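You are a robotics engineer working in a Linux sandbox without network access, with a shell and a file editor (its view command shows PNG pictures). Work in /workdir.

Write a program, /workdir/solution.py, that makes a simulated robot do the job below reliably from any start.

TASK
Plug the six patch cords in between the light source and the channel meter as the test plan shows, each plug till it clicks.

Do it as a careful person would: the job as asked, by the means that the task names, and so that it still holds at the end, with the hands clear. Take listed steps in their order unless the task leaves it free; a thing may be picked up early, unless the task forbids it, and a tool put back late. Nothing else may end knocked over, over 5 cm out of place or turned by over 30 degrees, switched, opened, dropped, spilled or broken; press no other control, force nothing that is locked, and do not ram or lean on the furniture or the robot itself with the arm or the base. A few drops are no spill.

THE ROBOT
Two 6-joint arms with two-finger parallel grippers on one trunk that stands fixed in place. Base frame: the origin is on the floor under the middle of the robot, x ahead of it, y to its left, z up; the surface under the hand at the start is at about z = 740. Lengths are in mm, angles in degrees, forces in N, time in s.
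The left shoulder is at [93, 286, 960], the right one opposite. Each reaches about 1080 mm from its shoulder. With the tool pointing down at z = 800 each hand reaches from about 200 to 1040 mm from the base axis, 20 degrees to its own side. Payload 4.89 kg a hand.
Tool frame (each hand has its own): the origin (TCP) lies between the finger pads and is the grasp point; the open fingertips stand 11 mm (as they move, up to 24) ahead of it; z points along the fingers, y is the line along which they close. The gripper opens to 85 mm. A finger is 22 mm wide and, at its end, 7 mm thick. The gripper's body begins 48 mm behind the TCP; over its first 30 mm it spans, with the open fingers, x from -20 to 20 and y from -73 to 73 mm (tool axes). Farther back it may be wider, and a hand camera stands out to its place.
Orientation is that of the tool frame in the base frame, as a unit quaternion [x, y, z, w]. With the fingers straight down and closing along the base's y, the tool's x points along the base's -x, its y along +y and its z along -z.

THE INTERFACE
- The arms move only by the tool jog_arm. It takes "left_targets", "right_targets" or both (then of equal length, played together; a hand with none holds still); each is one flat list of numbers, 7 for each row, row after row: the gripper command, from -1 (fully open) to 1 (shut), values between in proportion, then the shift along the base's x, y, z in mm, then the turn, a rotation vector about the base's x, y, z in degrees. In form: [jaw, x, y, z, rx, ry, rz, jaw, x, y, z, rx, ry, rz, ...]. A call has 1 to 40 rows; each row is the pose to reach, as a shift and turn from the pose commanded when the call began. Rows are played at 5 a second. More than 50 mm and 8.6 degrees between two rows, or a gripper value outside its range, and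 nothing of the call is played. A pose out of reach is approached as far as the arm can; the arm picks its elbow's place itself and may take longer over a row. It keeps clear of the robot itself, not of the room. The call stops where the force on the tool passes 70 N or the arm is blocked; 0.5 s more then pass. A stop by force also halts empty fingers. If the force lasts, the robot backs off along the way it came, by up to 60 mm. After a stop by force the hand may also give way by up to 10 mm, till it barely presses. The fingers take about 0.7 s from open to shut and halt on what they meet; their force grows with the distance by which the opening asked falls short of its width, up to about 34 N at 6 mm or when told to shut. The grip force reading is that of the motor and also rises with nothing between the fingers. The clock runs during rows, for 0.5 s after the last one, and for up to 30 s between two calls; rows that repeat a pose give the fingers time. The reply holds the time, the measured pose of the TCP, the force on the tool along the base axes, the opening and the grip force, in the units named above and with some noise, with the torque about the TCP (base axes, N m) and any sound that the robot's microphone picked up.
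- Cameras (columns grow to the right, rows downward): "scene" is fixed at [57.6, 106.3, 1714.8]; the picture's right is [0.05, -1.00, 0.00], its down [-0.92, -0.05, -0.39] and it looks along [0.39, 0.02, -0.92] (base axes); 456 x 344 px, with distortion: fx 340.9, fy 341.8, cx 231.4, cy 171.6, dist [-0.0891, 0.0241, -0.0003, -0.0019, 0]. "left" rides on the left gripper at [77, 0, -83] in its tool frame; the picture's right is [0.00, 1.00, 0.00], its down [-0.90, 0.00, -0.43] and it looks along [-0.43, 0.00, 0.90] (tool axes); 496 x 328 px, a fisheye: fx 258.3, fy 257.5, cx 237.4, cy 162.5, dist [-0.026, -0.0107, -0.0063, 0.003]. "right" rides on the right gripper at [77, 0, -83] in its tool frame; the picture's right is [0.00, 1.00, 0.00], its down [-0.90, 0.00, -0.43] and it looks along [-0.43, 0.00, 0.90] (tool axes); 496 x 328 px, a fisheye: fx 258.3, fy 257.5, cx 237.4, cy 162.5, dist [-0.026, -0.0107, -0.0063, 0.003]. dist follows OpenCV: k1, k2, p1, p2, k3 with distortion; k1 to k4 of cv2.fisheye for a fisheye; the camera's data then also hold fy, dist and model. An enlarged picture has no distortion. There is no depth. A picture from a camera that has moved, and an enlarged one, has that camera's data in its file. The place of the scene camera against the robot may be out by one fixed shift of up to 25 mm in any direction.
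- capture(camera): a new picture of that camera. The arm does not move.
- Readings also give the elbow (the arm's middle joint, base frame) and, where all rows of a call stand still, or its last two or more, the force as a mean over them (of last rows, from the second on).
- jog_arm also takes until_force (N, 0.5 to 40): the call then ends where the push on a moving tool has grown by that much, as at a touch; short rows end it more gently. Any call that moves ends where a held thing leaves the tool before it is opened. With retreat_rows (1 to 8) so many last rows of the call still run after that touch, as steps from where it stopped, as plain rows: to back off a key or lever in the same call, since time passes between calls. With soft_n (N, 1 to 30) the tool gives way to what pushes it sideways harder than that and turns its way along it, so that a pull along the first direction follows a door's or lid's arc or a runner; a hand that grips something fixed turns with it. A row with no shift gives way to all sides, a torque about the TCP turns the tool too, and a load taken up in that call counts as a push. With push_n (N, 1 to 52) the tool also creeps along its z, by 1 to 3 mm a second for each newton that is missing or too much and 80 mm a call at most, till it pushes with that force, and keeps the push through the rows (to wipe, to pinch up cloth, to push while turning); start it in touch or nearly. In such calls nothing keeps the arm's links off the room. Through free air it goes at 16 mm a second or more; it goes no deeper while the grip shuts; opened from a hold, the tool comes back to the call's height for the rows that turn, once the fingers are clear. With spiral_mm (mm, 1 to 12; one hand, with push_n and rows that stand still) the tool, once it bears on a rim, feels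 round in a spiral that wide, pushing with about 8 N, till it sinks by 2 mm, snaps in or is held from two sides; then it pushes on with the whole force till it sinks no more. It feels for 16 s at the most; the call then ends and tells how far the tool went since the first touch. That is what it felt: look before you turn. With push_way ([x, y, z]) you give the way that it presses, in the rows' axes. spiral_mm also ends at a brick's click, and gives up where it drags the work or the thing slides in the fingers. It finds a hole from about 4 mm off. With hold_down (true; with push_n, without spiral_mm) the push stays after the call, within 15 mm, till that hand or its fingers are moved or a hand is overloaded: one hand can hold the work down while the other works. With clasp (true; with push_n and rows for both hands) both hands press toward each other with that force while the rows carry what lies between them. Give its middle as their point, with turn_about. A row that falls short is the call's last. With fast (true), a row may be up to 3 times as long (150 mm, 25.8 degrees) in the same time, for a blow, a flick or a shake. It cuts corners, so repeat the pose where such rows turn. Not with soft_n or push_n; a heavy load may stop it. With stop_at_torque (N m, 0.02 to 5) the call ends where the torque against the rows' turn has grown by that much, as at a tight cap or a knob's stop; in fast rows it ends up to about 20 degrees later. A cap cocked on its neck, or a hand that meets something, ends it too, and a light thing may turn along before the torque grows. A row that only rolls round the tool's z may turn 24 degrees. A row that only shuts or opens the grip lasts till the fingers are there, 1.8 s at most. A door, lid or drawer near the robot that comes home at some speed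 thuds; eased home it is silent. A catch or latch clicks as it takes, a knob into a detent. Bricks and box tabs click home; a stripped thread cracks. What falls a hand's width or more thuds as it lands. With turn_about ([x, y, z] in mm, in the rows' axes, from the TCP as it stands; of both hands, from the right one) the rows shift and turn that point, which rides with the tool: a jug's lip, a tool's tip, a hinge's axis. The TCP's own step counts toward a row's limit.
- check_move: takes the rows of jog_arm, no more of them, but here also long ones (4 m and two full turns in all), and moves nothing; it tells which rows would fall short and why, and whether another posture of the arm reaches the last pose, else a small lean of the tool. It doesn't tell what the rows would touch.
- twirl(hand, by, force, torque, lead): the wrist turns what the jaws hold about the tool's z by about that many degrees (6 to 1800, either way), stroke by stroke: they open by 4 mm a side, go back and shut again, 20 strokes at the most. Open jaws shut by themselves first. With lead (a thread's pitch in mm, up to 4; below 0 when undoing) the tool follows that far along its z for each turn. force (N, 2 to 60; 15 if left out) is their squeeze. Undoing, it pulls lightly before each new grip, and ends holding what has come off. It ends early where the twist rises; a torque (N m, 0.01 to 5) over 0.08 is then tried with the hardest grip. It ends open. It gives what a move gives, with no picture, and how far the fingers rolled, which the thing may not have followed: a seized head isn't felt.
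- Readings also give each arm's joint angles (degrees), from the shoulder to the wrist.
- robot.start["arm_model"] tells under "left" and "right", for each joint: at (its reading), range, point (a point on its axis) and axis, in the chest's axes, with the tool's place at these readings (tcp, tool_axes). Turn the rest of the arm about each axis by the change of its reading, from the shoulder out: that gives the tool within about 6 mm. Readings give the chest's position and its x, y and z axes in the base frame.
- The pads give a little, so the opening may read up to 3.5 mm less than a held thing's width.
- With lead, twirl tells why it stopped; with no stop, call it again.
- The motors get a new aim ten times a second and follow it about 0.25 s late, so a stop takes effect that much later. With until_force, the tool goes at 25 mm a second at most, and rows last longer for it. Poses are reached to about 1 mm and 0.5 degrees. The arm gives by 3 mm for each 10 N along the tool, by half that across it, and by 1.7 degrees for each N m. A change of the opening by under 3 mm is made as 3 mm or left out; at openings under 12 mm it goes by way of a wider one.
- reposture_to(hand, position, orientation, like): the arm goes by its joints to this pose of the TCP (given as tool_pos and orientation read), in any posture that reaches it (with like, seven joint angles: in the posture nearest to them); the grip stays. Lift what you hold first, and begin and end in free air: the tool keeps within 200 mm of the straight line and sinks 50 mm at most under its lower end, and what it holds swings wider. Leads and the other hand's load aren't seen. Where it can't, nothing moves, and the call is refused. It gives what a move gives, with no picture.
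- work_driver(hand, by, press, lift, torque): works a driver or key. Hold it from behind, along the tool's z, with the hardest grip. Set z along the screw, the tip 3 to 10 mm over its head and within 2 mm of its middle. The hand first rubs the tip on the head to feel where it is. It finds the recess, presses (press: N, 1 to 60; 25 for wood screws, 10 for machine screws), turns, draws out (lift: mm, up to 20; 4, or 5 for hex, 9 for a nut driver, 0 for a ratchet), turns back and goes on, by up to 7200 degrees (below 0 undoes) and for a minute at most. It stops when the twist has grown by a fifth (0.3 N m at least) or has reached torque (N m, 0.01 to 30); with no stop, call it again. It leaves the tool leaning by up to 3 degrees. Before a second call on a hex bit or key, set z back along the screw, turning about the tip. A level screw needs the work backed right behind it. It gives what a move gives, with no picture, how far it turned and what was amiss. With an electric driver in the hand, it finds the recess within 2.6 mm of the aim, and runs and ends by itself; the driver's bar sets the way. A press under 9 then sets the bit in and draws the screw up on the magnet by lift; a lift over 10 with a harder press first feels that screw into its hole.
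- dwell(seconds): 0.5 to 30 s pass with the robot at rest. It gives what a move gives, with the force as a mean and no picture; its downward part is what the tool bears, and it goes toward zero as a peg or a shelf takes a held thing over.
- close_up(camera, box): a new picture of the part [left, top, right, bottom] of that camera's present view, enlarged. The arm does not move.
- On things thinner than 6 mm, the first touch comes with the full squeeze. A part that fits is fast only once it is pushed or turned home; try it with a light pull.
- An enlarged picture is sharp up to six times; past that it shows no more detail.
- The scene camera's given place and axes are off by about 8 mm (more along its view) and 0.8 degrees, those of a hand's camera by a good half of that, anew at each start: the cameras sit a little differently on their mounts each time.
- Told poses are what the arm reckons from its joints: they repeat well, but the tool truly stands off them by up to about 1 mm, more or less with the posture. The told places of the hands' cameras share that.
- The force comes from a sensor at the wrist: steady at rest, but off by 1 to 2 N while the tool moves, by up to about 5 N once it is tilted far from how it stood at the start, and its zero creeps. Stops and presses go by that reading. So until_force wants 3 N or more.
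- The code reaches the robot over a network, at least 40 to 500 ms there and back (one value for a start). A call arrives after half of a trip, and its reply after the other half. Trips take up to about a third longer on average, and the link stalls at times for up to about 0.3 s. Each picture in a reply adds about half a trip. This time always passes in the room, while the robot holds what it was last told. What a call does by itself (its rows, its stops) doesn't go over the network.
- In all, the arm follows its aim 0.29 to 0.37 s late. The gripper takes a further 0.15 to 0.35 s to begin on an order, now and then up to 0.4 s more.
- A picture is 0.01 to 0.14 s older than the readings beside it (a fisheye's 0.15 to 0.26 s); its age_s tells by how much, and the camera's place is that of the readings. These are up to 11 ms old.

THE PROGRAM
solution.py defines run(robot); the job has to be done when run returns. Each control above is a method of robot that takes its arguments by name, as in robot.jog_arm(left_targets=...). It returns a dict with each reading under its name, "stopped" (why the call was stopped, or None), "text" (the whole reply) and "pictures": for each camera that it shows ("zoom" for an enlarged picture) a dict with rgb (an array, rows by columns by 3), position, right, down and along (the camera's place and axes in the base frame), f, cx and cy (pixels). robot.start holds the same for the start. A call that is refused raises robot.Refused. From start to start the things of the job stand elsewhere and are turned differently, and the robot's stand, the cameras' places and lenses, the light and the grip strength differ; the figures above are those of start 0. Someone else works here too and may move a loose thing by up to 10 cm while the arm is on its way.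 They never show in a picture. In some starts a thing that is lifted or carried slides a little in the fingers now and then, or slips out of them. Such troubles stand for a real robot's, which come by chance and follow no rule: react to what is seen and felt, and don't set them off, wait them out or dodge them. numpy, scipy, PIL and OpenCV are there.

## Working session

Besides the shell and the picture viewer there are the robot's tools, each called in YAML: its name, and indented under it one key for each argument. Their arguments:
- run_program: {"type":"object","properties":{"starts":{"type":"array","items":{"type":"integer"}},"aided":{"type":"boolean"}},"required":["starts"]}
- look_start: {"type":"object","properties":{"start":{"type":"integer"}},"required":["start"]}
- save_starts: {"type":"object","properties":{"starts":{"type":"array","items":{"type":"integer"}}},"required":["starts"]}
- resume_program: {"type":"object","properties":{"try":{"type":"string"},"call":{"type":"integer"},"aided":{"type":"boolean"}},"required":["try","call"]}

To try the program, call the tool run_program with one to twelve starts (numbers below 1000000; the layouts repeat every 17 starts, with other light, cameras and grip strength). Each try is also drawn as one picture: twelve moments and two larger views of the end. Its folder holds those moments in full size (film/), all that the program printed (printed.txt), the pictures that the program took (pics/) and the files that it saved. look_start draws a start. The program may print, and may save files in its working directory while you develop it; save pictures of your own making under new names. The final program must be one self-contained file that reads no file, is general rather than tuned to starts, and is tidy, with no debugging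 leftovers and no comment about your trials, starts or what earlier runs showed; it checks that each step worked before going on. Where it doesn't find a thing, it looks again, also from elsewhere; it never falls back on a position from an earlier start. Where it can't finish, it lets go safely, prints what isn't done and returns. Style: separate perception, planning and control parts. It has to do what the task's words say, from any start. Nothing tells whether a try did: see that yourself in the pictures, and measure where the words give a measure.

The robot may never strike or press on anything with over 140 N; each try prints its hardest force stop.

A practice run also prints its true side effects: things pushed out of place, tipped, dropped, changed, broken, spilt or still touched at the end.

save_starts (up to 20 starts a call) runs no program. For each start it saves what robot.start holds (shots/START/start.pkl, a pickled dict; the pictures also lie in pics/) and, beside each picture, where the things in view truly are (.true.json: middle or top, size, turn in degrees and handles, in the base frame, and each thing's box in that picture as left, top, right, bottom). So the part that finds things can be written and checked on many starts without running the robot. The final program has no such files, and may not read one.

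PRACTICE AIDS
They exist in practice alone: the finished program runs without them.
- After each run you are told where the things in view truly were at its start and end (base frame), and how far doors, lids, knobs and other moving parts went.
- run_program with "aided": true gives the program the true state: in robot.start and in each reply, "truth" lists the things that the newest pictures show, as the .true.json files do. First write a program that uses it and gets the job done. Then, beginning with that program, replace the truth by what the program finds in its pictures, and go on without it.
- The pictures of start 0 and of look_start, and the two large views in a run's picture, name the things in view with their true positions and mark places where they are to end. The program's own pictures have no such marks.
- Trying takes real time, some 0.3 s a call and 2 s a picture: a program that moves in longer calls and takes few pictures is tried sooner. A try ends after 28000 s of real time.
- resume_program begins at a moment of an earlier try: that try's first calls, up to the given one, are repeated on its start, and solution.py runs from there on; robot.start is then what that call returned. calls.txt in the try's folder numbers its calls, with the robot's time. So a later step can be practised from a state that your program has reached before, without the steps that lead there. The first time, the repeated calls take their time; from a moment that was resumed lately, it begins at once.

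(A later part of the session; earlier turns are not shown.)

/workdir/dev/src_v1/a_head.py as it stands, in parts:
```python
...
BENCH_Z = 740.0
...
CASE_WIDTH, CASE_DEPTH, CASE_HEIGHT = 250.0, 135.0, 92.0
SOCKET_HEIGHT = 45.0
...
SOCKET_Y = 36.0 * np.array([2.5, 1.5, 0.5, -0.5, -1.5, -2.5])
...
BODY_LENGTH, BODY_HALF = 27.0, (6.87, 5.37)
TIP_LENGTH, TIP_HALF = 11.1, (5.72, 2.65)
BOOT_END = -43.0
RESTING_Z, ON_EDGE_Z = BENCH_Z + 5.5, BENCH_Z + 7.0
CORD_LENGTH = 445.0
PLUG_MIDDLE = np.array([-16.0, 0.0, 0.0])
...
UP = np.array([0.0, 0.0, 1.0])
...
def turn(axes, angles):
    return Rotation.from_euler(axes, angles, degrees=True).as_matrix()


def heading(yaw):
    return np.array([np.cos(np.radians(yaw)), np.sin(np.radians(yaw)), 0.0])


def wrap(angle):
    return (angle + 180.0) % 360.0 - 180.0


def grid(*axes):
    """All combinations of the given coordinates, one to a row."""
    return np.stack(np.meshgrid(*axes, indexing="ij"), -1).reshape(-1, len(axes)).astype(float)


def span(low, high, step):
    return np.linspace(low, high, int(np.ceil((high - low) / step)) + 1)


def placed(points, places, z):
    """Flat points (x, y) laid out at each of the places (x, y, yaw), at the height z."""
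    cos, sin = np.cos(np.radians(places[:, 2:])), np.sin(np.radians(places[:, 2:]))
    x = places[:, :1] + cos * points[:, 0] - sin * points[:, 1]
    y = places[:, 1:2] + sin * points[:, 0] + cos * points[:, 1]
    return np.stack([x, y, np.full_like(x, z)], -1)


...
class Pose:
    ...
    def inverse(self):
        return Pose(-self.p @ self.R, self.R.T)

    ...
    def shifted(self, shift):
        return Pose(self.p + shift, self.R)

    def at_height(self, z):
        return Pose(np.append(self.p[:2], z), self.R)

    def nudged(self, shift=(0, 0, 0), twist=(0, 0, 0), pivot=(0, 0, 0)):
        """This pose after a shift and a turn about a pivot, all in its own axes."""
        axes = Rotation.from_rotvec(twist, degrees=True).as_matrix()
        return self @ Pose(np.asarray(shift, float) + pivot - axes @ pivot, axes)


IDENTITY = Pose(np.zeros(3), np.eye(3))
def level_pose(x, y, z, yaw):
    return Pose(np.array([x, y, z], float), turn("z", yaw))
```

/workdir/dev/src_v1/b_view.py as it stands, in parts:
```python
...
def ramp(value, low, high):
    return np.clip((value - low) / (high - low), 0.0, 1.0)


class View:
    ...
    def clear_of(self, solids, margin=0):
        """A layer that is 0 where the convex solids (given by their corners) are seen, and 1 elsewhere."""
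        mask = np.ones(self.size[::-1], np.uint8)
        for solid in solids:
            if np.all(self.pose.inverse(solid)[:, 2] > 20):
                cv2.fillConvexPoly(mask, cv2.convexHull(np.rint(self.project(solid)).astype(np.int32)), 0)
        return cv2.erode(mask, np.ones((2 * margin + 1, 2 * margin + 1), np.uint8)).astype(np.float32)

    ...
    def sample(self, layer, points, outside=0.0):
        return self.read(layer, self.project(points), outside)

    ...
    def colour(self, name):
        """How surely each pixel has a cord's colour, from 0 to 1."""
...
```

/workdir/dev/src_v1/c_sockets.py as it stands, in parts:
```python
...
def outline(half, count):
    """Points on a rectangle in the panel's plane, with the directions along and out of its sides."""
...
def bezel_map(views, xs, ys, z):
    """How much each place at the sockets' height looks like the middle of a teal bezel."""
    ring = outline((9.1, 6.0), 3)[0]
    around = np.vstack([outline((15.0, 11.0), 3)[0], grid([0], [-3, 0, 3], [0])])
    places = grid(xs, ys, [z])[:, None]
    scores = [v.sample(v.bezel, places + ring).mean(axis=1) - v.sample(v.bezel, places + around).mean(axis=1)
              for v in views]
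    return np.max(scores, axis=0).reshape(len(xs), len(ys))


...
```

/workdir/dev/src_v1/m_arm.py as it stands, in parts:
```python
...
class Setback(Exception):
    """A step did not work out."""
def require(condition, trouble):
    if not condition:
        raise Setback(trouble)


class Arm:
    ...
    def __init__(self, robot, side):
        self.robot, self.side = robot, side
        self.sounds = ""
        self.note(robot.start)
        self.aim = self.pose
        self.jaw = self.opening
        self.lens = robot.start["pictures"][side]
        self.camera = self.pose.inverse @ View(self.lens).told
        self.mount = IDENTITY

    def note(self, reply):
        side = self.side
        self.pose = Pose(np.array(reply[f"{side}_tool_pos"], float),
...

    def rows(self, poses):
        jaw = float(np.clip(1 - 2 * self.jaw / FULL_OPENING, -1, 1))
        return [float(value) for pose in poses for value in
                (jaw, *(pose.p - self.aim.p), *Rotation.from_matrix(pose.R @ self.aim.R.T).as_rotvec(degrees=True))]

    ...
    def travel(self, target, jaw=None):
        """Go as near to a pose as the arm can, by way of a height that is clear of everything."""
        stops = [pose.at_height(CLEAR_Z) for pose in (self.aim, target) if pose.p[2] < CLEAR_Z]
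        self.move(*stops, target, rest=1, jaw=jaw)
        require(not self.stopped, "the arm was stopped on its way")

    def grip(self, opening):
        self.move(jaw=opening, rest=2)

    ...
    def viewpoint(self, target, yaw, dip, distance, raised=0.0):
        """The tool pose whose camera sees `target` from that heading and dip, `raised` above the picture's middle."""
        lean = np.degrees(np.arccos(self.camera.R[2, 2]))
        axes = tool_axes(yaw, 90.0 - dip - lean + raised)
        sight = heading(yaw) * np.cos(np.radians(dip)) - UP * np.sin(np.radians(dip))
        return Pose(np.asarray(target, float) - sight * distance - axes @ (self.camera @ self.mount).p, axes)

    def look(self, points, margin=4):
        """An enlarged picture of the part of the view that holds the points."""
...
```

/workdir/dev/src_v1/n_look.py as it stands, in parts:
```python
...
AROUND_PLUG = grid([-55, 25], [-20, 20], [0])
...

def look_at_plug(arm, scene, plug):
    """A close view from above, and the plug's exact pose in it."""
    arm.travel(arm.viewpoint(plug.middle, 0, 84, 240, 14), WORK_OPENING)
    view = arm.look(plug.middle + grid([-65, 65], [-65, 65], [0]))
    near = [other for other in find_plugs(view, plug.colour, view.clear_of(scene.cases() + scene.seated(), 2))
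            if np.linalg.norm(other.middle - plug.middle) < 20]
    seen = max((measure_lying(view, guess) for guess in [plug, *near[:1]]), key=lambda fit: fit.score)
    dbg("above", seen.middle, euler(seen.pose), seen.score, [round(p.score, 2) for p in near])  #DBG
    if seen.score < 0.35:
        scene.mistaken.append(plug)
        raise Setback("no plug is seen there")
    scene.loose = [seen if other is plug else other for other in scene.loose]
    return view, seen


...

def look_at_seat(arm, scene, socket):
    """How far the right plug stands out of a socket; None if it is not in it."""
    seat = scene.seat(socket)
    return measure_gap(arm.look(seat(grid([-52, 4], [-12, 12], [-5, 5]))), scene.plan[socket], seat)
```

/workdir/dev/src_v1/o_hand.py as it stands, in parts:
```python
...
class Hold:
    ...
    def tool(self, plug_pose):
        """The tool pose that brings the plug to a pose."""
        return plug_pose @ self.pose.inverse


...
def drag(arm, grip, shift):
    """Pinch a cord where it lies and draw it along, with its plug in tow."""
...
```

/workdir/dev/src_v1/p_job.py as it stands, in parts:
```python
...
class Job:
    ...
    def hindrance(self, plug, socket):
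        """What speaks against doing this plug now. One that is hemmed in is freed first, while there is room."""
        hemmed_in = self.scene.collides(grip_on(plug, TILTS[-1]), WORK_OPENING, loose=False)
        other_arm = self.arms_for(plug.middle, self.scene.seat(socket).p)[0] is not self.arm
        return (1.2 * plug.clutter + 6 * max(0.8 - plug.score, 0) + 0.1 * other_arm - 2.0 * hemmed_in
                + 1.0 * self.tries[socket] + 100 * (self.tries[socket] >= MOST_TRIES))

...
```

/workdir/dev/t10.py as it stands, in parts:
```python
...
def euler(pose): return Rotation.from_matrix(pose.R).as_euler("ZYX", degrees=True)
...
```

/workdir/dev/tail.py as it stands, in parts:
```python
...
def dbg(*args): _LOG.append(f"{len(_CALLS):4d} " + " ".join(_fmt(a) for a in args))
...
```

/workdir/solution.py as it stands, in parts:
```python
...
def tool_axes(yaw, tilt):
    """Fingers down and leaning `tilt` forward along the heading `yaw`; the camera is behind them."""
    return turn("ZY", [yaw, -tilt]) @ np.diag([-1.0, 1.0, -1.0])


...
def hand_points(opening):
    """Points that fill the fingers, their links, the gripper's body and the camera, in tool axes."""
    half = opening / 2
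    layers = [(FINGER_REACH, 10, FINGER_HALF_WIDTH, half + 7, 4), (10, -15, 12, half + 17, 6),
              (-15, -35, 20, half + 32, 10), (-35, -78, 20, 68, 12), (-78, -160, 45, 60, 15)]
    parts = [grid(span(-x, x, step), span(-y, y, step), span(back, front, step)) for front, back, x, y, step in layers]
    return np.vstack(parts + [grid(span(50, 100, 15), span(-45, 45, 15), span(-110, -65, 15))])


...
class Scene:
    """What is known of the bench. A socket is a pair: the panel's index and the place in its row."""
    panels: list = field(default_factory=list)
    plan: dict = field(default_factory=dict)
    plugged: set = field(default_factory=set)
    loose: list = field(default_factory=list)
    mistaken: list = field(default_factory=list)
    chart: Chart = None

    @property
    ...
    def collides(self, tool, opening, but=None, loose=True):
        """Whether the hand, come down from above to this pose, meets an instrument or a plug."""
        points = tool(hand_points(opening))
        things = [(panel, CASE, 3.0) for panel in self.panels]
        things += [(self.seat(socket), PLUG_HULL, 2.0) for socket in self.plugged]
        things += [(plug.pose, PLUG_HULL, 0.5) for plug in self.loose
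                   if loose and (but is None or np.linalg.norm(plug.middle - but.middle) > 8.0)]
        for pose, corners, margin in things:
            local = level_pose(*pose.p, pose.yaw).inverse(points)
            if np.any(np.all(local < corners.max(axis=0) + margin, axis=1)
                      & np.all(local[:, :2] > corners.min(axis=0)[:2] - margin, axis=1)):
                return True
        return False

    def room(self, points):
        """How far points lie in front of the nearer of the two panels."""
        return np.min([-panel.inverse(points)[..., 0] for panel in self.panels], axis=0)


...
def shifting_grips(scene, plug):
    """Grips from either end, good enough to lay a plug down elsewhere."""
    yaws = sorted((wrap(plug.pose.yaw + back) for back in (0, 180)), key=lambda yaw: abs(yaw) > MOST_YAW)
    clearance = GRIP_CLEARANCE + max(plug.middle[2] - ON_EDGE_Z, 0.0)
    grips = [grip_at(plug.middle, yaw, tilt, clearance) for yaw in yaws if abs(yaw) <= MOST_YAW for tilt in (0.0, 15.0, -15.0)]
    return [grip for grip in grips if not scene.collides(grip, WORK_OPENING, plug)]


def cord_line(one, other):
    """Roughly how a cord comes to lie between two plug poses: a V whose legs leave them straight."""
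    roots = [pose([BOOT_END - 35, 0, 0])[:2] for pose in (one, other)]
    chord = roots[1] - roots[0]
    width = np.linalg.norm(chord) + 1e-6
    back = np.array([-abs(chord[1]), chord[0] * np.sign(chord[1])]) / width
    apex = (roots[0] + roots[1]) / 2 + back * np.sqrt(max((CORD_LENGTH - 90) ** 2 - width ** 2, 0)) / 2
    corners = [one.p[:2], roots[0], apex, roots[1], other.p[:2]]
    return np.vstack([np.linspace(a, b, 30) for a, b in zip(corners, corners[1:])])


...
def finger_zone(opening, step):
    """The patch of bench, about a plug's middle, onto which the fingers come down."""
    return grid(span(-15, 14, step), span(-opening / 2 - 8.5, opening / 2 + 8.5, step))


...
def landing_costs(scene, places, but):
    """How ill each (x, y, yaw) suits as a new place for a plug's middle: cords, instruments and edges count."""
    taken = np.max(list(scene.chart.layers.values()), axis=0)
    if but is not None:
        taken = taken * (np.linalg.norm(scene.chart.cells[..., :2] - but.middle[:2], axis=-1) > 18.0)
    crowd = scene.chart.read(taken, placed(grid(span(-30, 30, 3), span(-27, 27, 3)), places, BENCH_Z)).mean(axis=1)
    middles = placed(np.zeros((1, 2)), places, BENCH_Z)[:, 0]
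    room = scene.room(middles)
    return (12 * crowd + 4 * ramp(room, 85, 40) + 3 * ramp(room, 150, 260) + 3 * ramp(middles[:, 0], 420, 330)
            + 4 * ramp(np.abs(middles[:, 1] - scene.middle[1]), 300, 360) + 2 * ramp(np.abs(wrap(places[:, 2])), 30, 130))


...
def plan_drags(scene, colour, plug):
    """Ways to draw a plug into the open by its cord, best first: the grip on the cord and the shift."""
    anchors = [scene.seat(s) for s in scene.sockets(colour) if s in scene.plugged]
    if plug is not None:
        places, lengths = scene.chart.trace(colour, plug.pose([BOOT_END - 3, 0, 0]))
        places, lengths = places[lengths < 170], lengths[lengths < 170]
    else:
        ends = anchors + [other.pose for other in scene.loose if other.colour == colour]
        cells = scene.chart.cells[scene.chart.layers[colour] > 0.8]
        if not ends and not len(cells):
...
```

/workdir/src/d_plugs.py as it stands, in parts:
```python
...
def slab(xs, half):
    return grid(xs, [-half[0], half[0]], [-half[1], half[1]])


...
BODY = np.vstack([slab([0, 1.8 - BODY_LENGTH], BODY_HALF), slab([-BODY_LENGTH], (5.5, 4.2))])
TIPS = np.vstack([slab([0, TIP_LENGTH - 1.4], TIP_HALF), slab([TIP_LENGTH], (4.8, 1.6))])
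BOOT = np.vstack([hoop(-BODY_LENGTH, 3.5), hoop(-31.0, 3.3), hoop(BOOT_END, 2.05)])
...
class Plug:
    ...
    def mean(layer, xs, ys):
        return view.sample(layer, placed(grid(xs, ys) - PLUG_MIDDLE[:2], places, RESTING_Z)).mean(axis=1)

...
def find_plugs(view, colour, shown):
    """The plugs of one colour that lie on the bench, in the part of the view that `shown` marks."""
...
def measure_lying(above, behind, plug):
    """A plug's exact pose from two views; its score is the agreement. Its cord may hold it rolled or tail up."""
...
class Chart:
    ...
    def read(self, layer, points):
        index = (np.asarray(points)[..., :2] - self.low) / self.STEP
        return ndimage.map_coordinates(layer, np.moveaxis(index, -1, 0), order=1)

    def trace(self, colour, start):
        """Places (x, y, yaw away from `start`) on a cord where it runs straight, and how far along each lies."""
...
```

```bash
cd /workdir && cat > src/h_plan.py <<'E'
# ----------------------------------------------------------------------------------------------
# Planning: the hand and the scene
# ----------------------------------------------------------------------------------------------
FINGER_REACH, FINGER_HALF_WIDTH, FINGER_THICKNESS = 23.8, 11.0, 7.0
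WORK_OPENING, TIGHT_OPENING = 22.0, 18.0
TILTS, MOST_YAW = (15.0, 9.0, 22.0), 115.0
GRIP_CLEARANCE, COMB_CLEARANCE, HOVER_HEIGHT = 0.9, 4.5, 60.0
CASE = grid([0, CASE_DEPTH], [-CASE_WIDTH / 2, CASE_WIDTH / 2], [-SOCKET_HEIGHT, CASE_HEIGHT - SOCKET_HEIGHT])
PLUG_HULL = slab([BOOT_END, TIP_LENGTH], BODY_HALF)


def tool_axes(yaw, tilt, roll=0.0):
    """Fingers down and leaning `tilt` forward along the heading `yaw`; the camera is behind them."""
    return turn("ZYX", [yaw, -tilt, roll]) @ np.diag([-1.0, 1.0, -1.0])


def grip_at(point, axes, clearance=GRIP_CLEARANCE, depth=4.0):
    """The tool pose whose fingers reach `depth` past a point, or less where they come too near the bench."""
    lowest = abs(axes[2, 0]) * FINGER_HALF_WIDTH + abs(axes[2, 1]) * (TIGHT_OPENING / 2 + FINGER_THICKNESS)
    room = (point[2] - lowest - BENCH_Z - clearance) / -axes[2, 2]
    return Pose(point + axes[:, 2] * (min(depth, room) - FINGER_REACH), axes)


@cache
def hand_points(opening):
    """Points that fill the fingers, their links, the gripper's body and the camera, in tool axes."""
    half = opening / 2
    layers = [(FINGER_REACH, 10, FINGER_HALF_WIDTH, half + FINGER_THICKNESS, 4), (10, -15, 12, half + 17, 6),
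              (-15, -35, 20, half + 32, 10), (-35, -78, 20, 68, 12), (-78, -160, 45, 60, 15)]
    parts = [grid(span(-x, x, step), span(-y, y, step), span(back, front, step)) for front, back, x, y, step in layers]
    return np.vstack(parts + [grid(span(50, 100, 15), span(-45, 45, 15), span(-110, -65, 15))])


@dataclass
class Grip:
    """Where the tool takes a thing, and how wide the fingers are open on the way there."""
    pose: Pose
    opening: float

    @property
    def hover(self):
        return self.pose.shifted(UP * HOVER_HEIGHT)


@dataclass
class Scene:
    """What is known of the bench. A socket is a pair: the panel's index and the place in its row."""
    panels: list = field(default_factory=list)
    plan: dict = field(default_factory=dict)
    plugged: set = field(default_factory=set)
    loose: list = field(default_factory=list)
    mistaken: list = field(default_factory=list)
    chart: Chart = None

    @property
    def middle(self):
        return np.mean([panel.p for panel in self.panels], axis=0)

    def seat(self, socket):
        return self.panels[socket[0]].nudged([0, SOCKET_Y[socket[1]], 0])

    def sockets(self, colour):
        return [socket for socket in sorted(self.plan) if self.plan[socket] == colour]

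    def waiting(self, colour):
        return [socket for socket in self.sockets(colour) if socket not in self.plugged]

    def anchor(self, colour):
        """The pose of a cord's plugged end, if it has one."""
        return next((self.seat(socket) for socket in self.sockets(colour) if socket in self.plugged), None)

    def others(self, plug):
        return [other for other in self.loose if plug is None or other.colour != plug.colour
                or np.linalg.norm(other.middle - plug.middle) > 11.0]

    def other_end(self, plug):
        """The pose of the plug at the other end of the cord, if it is known."""
        return next((other.pose for other in self.others(plug) if other.colour == plug.colour), self.anchor(plug.colour))

    def cases(self):
        return [panel(CASE) for panel in self.panels]

    def seated(self):
        return [self.seat(socket)(part) for socket in self.plugged for part in (BODY, BOOT)]

    def collides(self, tool, opening, loose=()):
        """Whether the hand, come down from above to this pose, meets an instrument or a plug."""
        points = tool(hand_points(opening))
        things = [(panel, CASE, 3.0) for panel in self.panels]
        things += [(self.seat(socket), part, 1.5) for socket in self.plugged for part in (BODY, BOOT)]
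        things += [(plug.pose, part, 0.3) for plug in loose for part in (TIPS, BODY, BOOT)]
        for pose, corners, margin in things:
            local = level_pose(*pose.p, pose.yaw).inverse(points)
            if np.any(np.all(local < corners.max(axis=0) + margin, axis=1)
                      & np.all(local[:, :2] > corners.min(axis=0)[:2] - margin, axis=1)):
                return True
        return points[:, 2].min() < BENCH_Z - 1.5

    def room(self, points):
        """How far points lie in front of the nearer of the two panels."""
        return np.min([-panel.inverse(points)[..., 0] for panel in self.panels], axis=0)


# ----------------------------------------------------------------------------------------------
# Planning: which plug goes where, and in what order
# ----------------------------------------------------------------------------------------------
def cord_line(one, other):
    """Roughly how a cord comes to lie between two plug poses: a V whose legs leave them straight."""
    roots = [pose([BOOT_END - 35, 0, 0])[:2] for pose in (one, other)]
    chord = roots[1] - roots[0]
    width = np.linalg.norm(chord) + 1e-6
    back = np.array([-abs(chord[1]), chord[0] * np.sign(chord[1])]) / width
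    apex = (roots[0] + roots[1]) / 2 + back * np.sqrt(max((CORD_LENGTH - 90) ** 2 - width ** 2, 0)) / 2
    corners = [one.p[:2], roots[0], apex, roots[1], other.p[:2]]
    return np.vstack([np.linspace(a, b, 30) for a, b in zip(corners, corners[1:])])


def crossing(start, goal, other_end):
    """From 0 to 1: how surely a plug that is brought from `start` to `goal` passes its cord's other end."""
    return ramp((goal[..., 1] - other_end[1]) * np.sign(start[1] - other_end[1]), 25.0, -10.0)


def choose_task(scene, hindrance):
    """The plug and socket to do next.

    It is the first step of the order that lays the fewest cords over waiting plugs, strains the fewest, and
    never crosses an end over a loose one, which would twist that onto its edge.
    """
    plugs = scene.loose
    middles = np.reshape([plug.middle[:2] for plug in plugs], (-1, 2))

    def covering(line):
        return ramp(np.linalg.norm(line[:, None] - middles, axis=-1).min(axis=0), 36.0, 16.0)

    @cache
    def step(index, socket, partner):
        """What the step costs by itself, and for each plug that is still loose."""
        plug, seat = plugs[index], scene.seat(socket)
        if partner is None:
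            end = next(scene.seat(other) for other in scene.sockets(plug.colour) if other != socket)
            return 0.3 * crossing(plug.middle, seat.p, end.p), covering(cord_line(seat, end)).tolist()
        end = plugs[partner].pose
        strain = 1.5 * ramp(np.linalg.norm(seat.p - plugs[partner].middle), 260.0, 400.0)
        return strain + 2.5 * crossing(plug.middle, seat.p, end.p), covering(cord_line(seat, end)[:60]).tolist()

    def options(left, waiting):
        for index in left:
            partner = next((j for j in left - {index} if plugs[j].colour == plugs[index].colour), None)
            for socket in waiting:
                if scene.plan[socket] == plugs[index].colour:
                    own, covered = step(index, socket, partner)
                    yield index, socket, own + sum(covered[j] for j in left - {index, partner}), own

    @cache
    def least_cost(left, waiting):
        steps = list(options(left, waiting))
        steps = [option for option in steps if option[3] < 2.5] or steps
        return min((cost + least_cost(left - {i}, waiting - {socket}) for i, socket, cost, _ in steps), default=0.0)

    left, waiting = frozenset(range(len(plugs))), frozenset(scene.plan) - scene.plugged
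    tasks = [(cost + least_cost(left - {i}, waiting - {socket}) + hindrance(plugs[i], socket), plugs[i], socket)
             for i, socket, cost, _ in options(left, waiting)]
    dbg("costs", " ".join(f"{p.colour[:2]}{p.middle[1]:.0f}>{s[0]}{s[1]}:{c:.2f}" for c, p, s in sorted(tasks, key=lambda t: t[0])[:6]))  #DBG
    return min(tasks, key=lambda task: task[0])[1:] if tasks else (None, None)


# ----------------------------------------------------------------------------------------------
# Planning: grips, ways in, and places to lay a plug down
# ----------------------------------------------------------------------------------------------
def plug_grips(scene, plug, attitudes, loose):
    """Those of the grips (yaw, tilt, roll) on a plug's body for which there is room."""
    poses = [grip_at(plug.middle, tool_axes(*attitude)) for attitude in attitudes if abs(attitude[0]) <= MOST_YAW]
    return [Grip(pose, opening) for opening in (WORK_OPENING, TIGHT_OPENING) for pose in poses
            if not scene.collides(pose, opening, loose)]


def insertion_grips(scene, plug, loose):
    """The grips that an insertion needs: on the narrow sides, with the camera on the cord's side."""
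    if plug.on_edge:
        return []
    pitch = np.clip(plug.pose.pitch, -20, 10)
    roll = np.clip(plug.roll - np.clip(plug.roll, -20, 20), -15, 15)
    return plug_grips(scene, plug, [(plug.pose.yaw, tilt + pitch, roll) for tilt in TILTS], loose)


def shifting_grips(scene, plug, loose):
    """Grips from either end, good enough to lay a plug down elsewhere."""
    yaws = [wrap(plug.pose.yaw + back) for back in (0, 180)]
    return plug_grips(scene, plug, [(yaw, tilt, 0) for yaw in yaws for tilt in (5, 15, 30, -15)], loose)


def finger_zone(opening, step):
    """The patch of bench, about a plug's middle, onto which the fingers come down."""
    half = opening / 2 + FINGER_THICKNESS + 1.5
    return grid(span(-15, 14, step), span(-half, half, step))


def plan_approach(scene, view, clutter, plug, grip, attempt):
    """Waypoints (tool pose, opening) to just above a grip, such that no cord gets between the fingers.

    Where cords are in the way, the fingers either come down behind them and comb them off over the tips, or
    come down shut beside them, skim in over the plug and spread them. Attempts take turns at these.
    """
    frame = level_pose(*plug.middle, plug.pose.yaw)
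    upright = grip_at(plug.middle, tool_axes(grip.pose.yaw + 180, 0.0), COMB_CLEARANCE, 1.0)
    skim = grip.pose.at_height(grip_at(plug.middle, grip.pose.R, depth=0.0).p[2] + (12.0 if plug.on_edge else 9.7))

    def free(offsets, opening):
        places = np.column_stack([frame(offsets)[:, :2], np.full(len(offsets), plug.pose.yaw)])
        zone = placed(finger_zone(opening, 1.5), places, RESTING_Z + 6.0)
        return offsets[view.sample(clutter, zone, outside=1.0).max(axis=1) < 0.5]

    def at(pose, offset, rise=0.0):
        return pose.shifted(frame.R @ offset + UP * rise)

    direct = [(grip.hover, grip.opening)]
    if len(free(np.zeros((1, 3)), grip.opening)):
        return direct
    routes = []
    behind = grid(span(-48, -6, 3), [0], [0])
    for opening, extra in ((grip.opening, 0.0), (2.0, 6.0)):
        for offset in free(behind, opening)[-2:]:
            for pose, slant in ((upright, 0.0), (grip.pose.shifted(UP * (COMB_CLEARANCE - GRIP_CLEARANCE)), 3.0)):
                stops = [(at(pose, offset, HOVER_HEIGHT), opening), (at(pose, offset, 5.0), opening)]
                stops += [(stop, grip.opening) for stop in (at(pose, offset), at(pose, [18, 0, 0]), grip.pose.shifted(UP * 4))]
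                routes.append((extra + slant - 0.3 * offset[0] + 60 * (attempt % 2), stops))
    for offset in free(grid(span(-42, 42, 3), span(-42, 42, 3), [0]), 2.0):
        stops = [(at(skim, offset, HOVER_HEIGHT - 10), 0.0), (at(skim, offset), 0.0), (skim, 0.0), (skim, grip.opening)]
        routes.append((2 * np.hypot(1.5 * offset[0], offset[1]) + 8, stops))
    for _, route in sorted(routes, key=lambda route: route[0])[:80]:
        if not any(scene.collides(tool, opening, scene.others(plug)) for tool, opening in route):
            return route
    return direct


def overhang(view, clutter, plug):
    """How far back a plug has to go to be out from under the cords that cross it."""
    xs = span(-BODY_LENGTH - 6, TIP_LENGTH + 3, 1.0)
    strip = plug.pose(grid(xs, span(-9, 9, 1.0), [BODY_HALF[1]]))
    crossed = (view.sample(clutter, strip) > 0.5).reshape(len(xs), -1).any(axis=1)
    return TIP_LENGTH + 10.0 - xs[crossed].min() if crossed.any() else 0.0


def landing_costs(scene, places, but):
    """How ill each (x, y, yaw) suits as a new place for a plug's middle: cords, instruments and edges count."""
    taken = np.max(list(scene.chart.layers.values()), axis=0)
    if but is not None:
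        taken = taken * (np.linalg.norm(scene.chart.cells[..., :2] - but.middle[:2], axis=-1) > 18.0)
    crowd = scene.chart.read(taken, placed(grid(span(-30, 30, 3), span(-27, 27, 3)), places, BENCH_Z)).mean(axis=1)
    middles = placed(np.zeros((1, 2)), places, BENCH_Z)[:, 0]
    room = scene.room(middles)
    return (12 * crowd + 4 * ramp(room, 85, 40) + 3 * ramp(room, 150, 260) + 3 * ramp(middles[:, 0], 420, 330)
            + 4 * ramp(np.abs(middles[:, 1] - scene.middle[1]), 300, 360) + 2 * ramp(np.abs(wrap(places[:, 2])), 30, 130))


def plan_landings(scene, plug, reversed_grip, attempt):
    """Free places to lay a plug down on, best first, where its cord runs in a wide bend and leaves it untwisted."""
    yaw = np.sign(plug.pose.yaw) * (180.0 - MOST_YAW) if reversed_grip else 0.0
    places = grid(span(-300, -40, 10), span(-380, 380, 10), [yaw]) + [*scene.middle[:2], 0]
    moved = np.linalg.norm(places[:, :2] - plug.middle[:2], axis=1)
    costs = landing_costs(scene, places, plug) + moved / 300 + plug.on_edge * ramp(moved, 70, 40)
    end = scene.other_end(plug)
    if end is not None:
        apart = np.linalg.norm(places[:, :2] - end.p[:2], axis=1)
        width = 200.0 if scene.anchor(plug.colour) else 60.0
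        costs += 1.5 * ramp(np.abs(places[:, 1] - end.p[1]), width, 0) + 6 * ramp(apart, 290, 380)
        costs += 0.7 * crossing(plug.middle, places, end.p)
    best = [level_pose(x, y, RESTING_Z, yaw).nudged(-PLUG_MIDDLE) for x, y, _ in places[np.argsort(costs)[:60:3]]]
    if not plug.on_edge:
        return best
    # A plug on its edge is rolled past its balance, so that it falls flat as the fingers open.
    rolls = np.array([45.0, -45.0]) * (-1) ** attempt
    return [landing.nudged([0, 0, 10], [90 + roll, 0, 0]) for roll in rolls for landing in best]


def plan_drags(scene, colour, plug):
    """Ways to draw a plug into the open by its cord, best first: the grip on the cord and the shift."""
    anchor = scene.anchor(colour)
    if plug is not None:
        places, lengths = scene.chart.trace(colour, plug.pose([BOOT_END - 3, 0, 0]))
        root = [*plug.pose([BOOT_END, 0, 0])[:2], plug.pose.yaw + 180]
        places, lengths = np.vstack([root, places[lengths < 170]]), np.append(0.0, lengths[lengths < 170])
    else:
        end = next((other.pose for other in scene.loose if other.colour == colour), anchor)
        cells = scene.chart.cells[scene.chart.layers[colour] > 0.8]
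        if end is None and not len(cells):
            return []
        start = cells[np.argmin(cells[:, 0])] if end is None else end([BOOT_END - 3, 0, 0])
        places, lengths = scene.chart.trace(colour, start)
        places, lengths = places[lengths > 120] + [0, 0, 180], CORD_LENGTH - lengths[lengths > 120]
    others = np.max([layer for name, layer in scene.chart.layers.items() if name != colour], axis=0)
    crossed = scene.chart.read(others, placed(grid(span(-14, 14, 1.5), span(-12, 12, 1.5)), places, BENCH_Z))
    pulls = grid(np.arange(-180, 180, 15), [40, 60, 80, 100, 125, 150])
    shifts = np.array([heading(yaw) * length for yaw, length in pulls])
    drags = []
    for place, length, covered in zip(places, lengths, crossed.max(axis=1, initial=0.0)):
        point = np.append(place[:2], BENCH_Z + 1.5)
        poses = [grip_at(point, tool_axes((place[2] + 90) % 180 - 90, tilt), -1.0) for tilt in (0.0, 10.0)]
        grip = next((Grip(pose, 14.0) for pose in poses if not scene.collides(pose, 14.0, scene.others(plug))), None)
        if grip is None:
            continue
        # The plug follows the fingers on a leash, and turns toward them as it goes.
        middle = plug.middle if plug is not None else point - heading(place[2]) * length
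        leash = middle - (point + shifts)
        distance = np.linalg.norm(leash[:, :2], axis=1)
        ends = point + shifts + leash * np.minimum((length + 27) / distance, 1.0)[:, None]
        costs = landing_costs(scene, np.column_stack([ends[:, :2], np.degrees(np.arctan2(leash[:, 1], leash[:, 0]))]), plug)
        costs += 3 * ramp(distance - length - 27, 35, 0) + 3 * ramp(np.abs(wrap(pulls[:, 0] - place[2])), 50, 120)
        costs += 9 * (scene.room(point + shifts) < 75) + 9 * (scene.room(point + shifts) > 290) + pulls[:, 1] / 200
        if anchor is not None:
            costs += 9 * (np.linalg.norm(point + shifts - anchor([BOOT_END, 0, 0]), axis=1) > CORD_LENGTH - length - 50)
        drags.append((costs.min() + 4 * covered + length / 80, grip, shifts[np.argmin(costs)]))
    return [(grip, shift) for _, grip, shift in sorted(drags, key=lambda drag: drag[0])]


E
python3 - <<'E'
p='/workdir/src/m_arm.py'; s=open(p).read()
s=s.replace('''        self.mount = IDENTITY

    def note''','''        self.mount = IDENTITY
        self.sight_error = IDENTITY

    def note''')
s=s.replace('''        require(not self.stopped, "the arm was stopped on its way")

    def grip''','''        require(not self.stopped, "the arm was stopped on its way")
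        self.aim = self.pose

    def grip''')
s=s.replace('''    def rows(self, poses):''','''    def heard(self, sound):
        """Whether that sound has been picked up since this was last asked."""
        picked_up, self.sounds = sound in self.sounds, self.sounds.replace(sound, "")
        return picked_up

    def rows(self, poses):''')
open(p,'w').write(s)

p='/workdir/src/c_sockets.py'; s=open(p).read()
s=s.replace('''    ring = outline((9.1, 6.0), 3)[0]
    return all(view.sample(view.bezel, panel(ring + [0, y, 0])).mean() > 0.15 for y in SOCKET_Y[[0, -1]])''','''    ring = outline((9.1, 6.0), 3)[0]
    return all(view.sample(view.bezel, panel(ring + [0, y, 0]), 1.0).mean() > 0.15 for y in SOCKET_Y[[0, -1]])''')
open(p,'w').write(s)

p='/workdir/src/n_look.py'; s=open(p).read()
a=s.index('def look_at_plug'); b=s.index('def look_at_seat')
s=s[:a]+'''def look_from_above(arm, scene, plug):
    """A close view from above, and the plug as it shows in it."""
    arm.travel(arm.viewpoint(plug.middle, 0, 84, 240, 14), WORK_OPENING)
    view = arm.look(plug.middle + grid([-65, 65], [-65, 65], [0]))
    near = [other for other in find_plugs(view, plug.colour, view.clear_of(scene.cases() + scene.seated(), 2))
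            if np.linalg.norm(other.middle - plug.middle) < 20 and other.score > 0.5]
    if not near:
        scene.mistaken.append(plug)
        raise Setback("no plug is seen there")
    dbg("above", near[0].middle, euler(near[0].pose), near[0].score)  #DBG
    return view, near[0]


def look_from_behind(arm, scene, above, plug, grip):
    """A second view, from over a grip, tells how the plug lies."""
    arm.travel(grip.hover)
    seen = measure_lying(above, arm.look(plug.pose(AROUND_PLUG)), plug)
    dbg("behind", seen.middle, euler(seen.pose), seen.score, seen.lies_flat)  #DBG
    if seen.score < 0.3:
        scene.mistaken.append(plug)
        raise Setback("the plug is not where it was seen")
    return seen


'''+s[b:]
open(p,'w').write(s)
E
```

```text
(no output)
```

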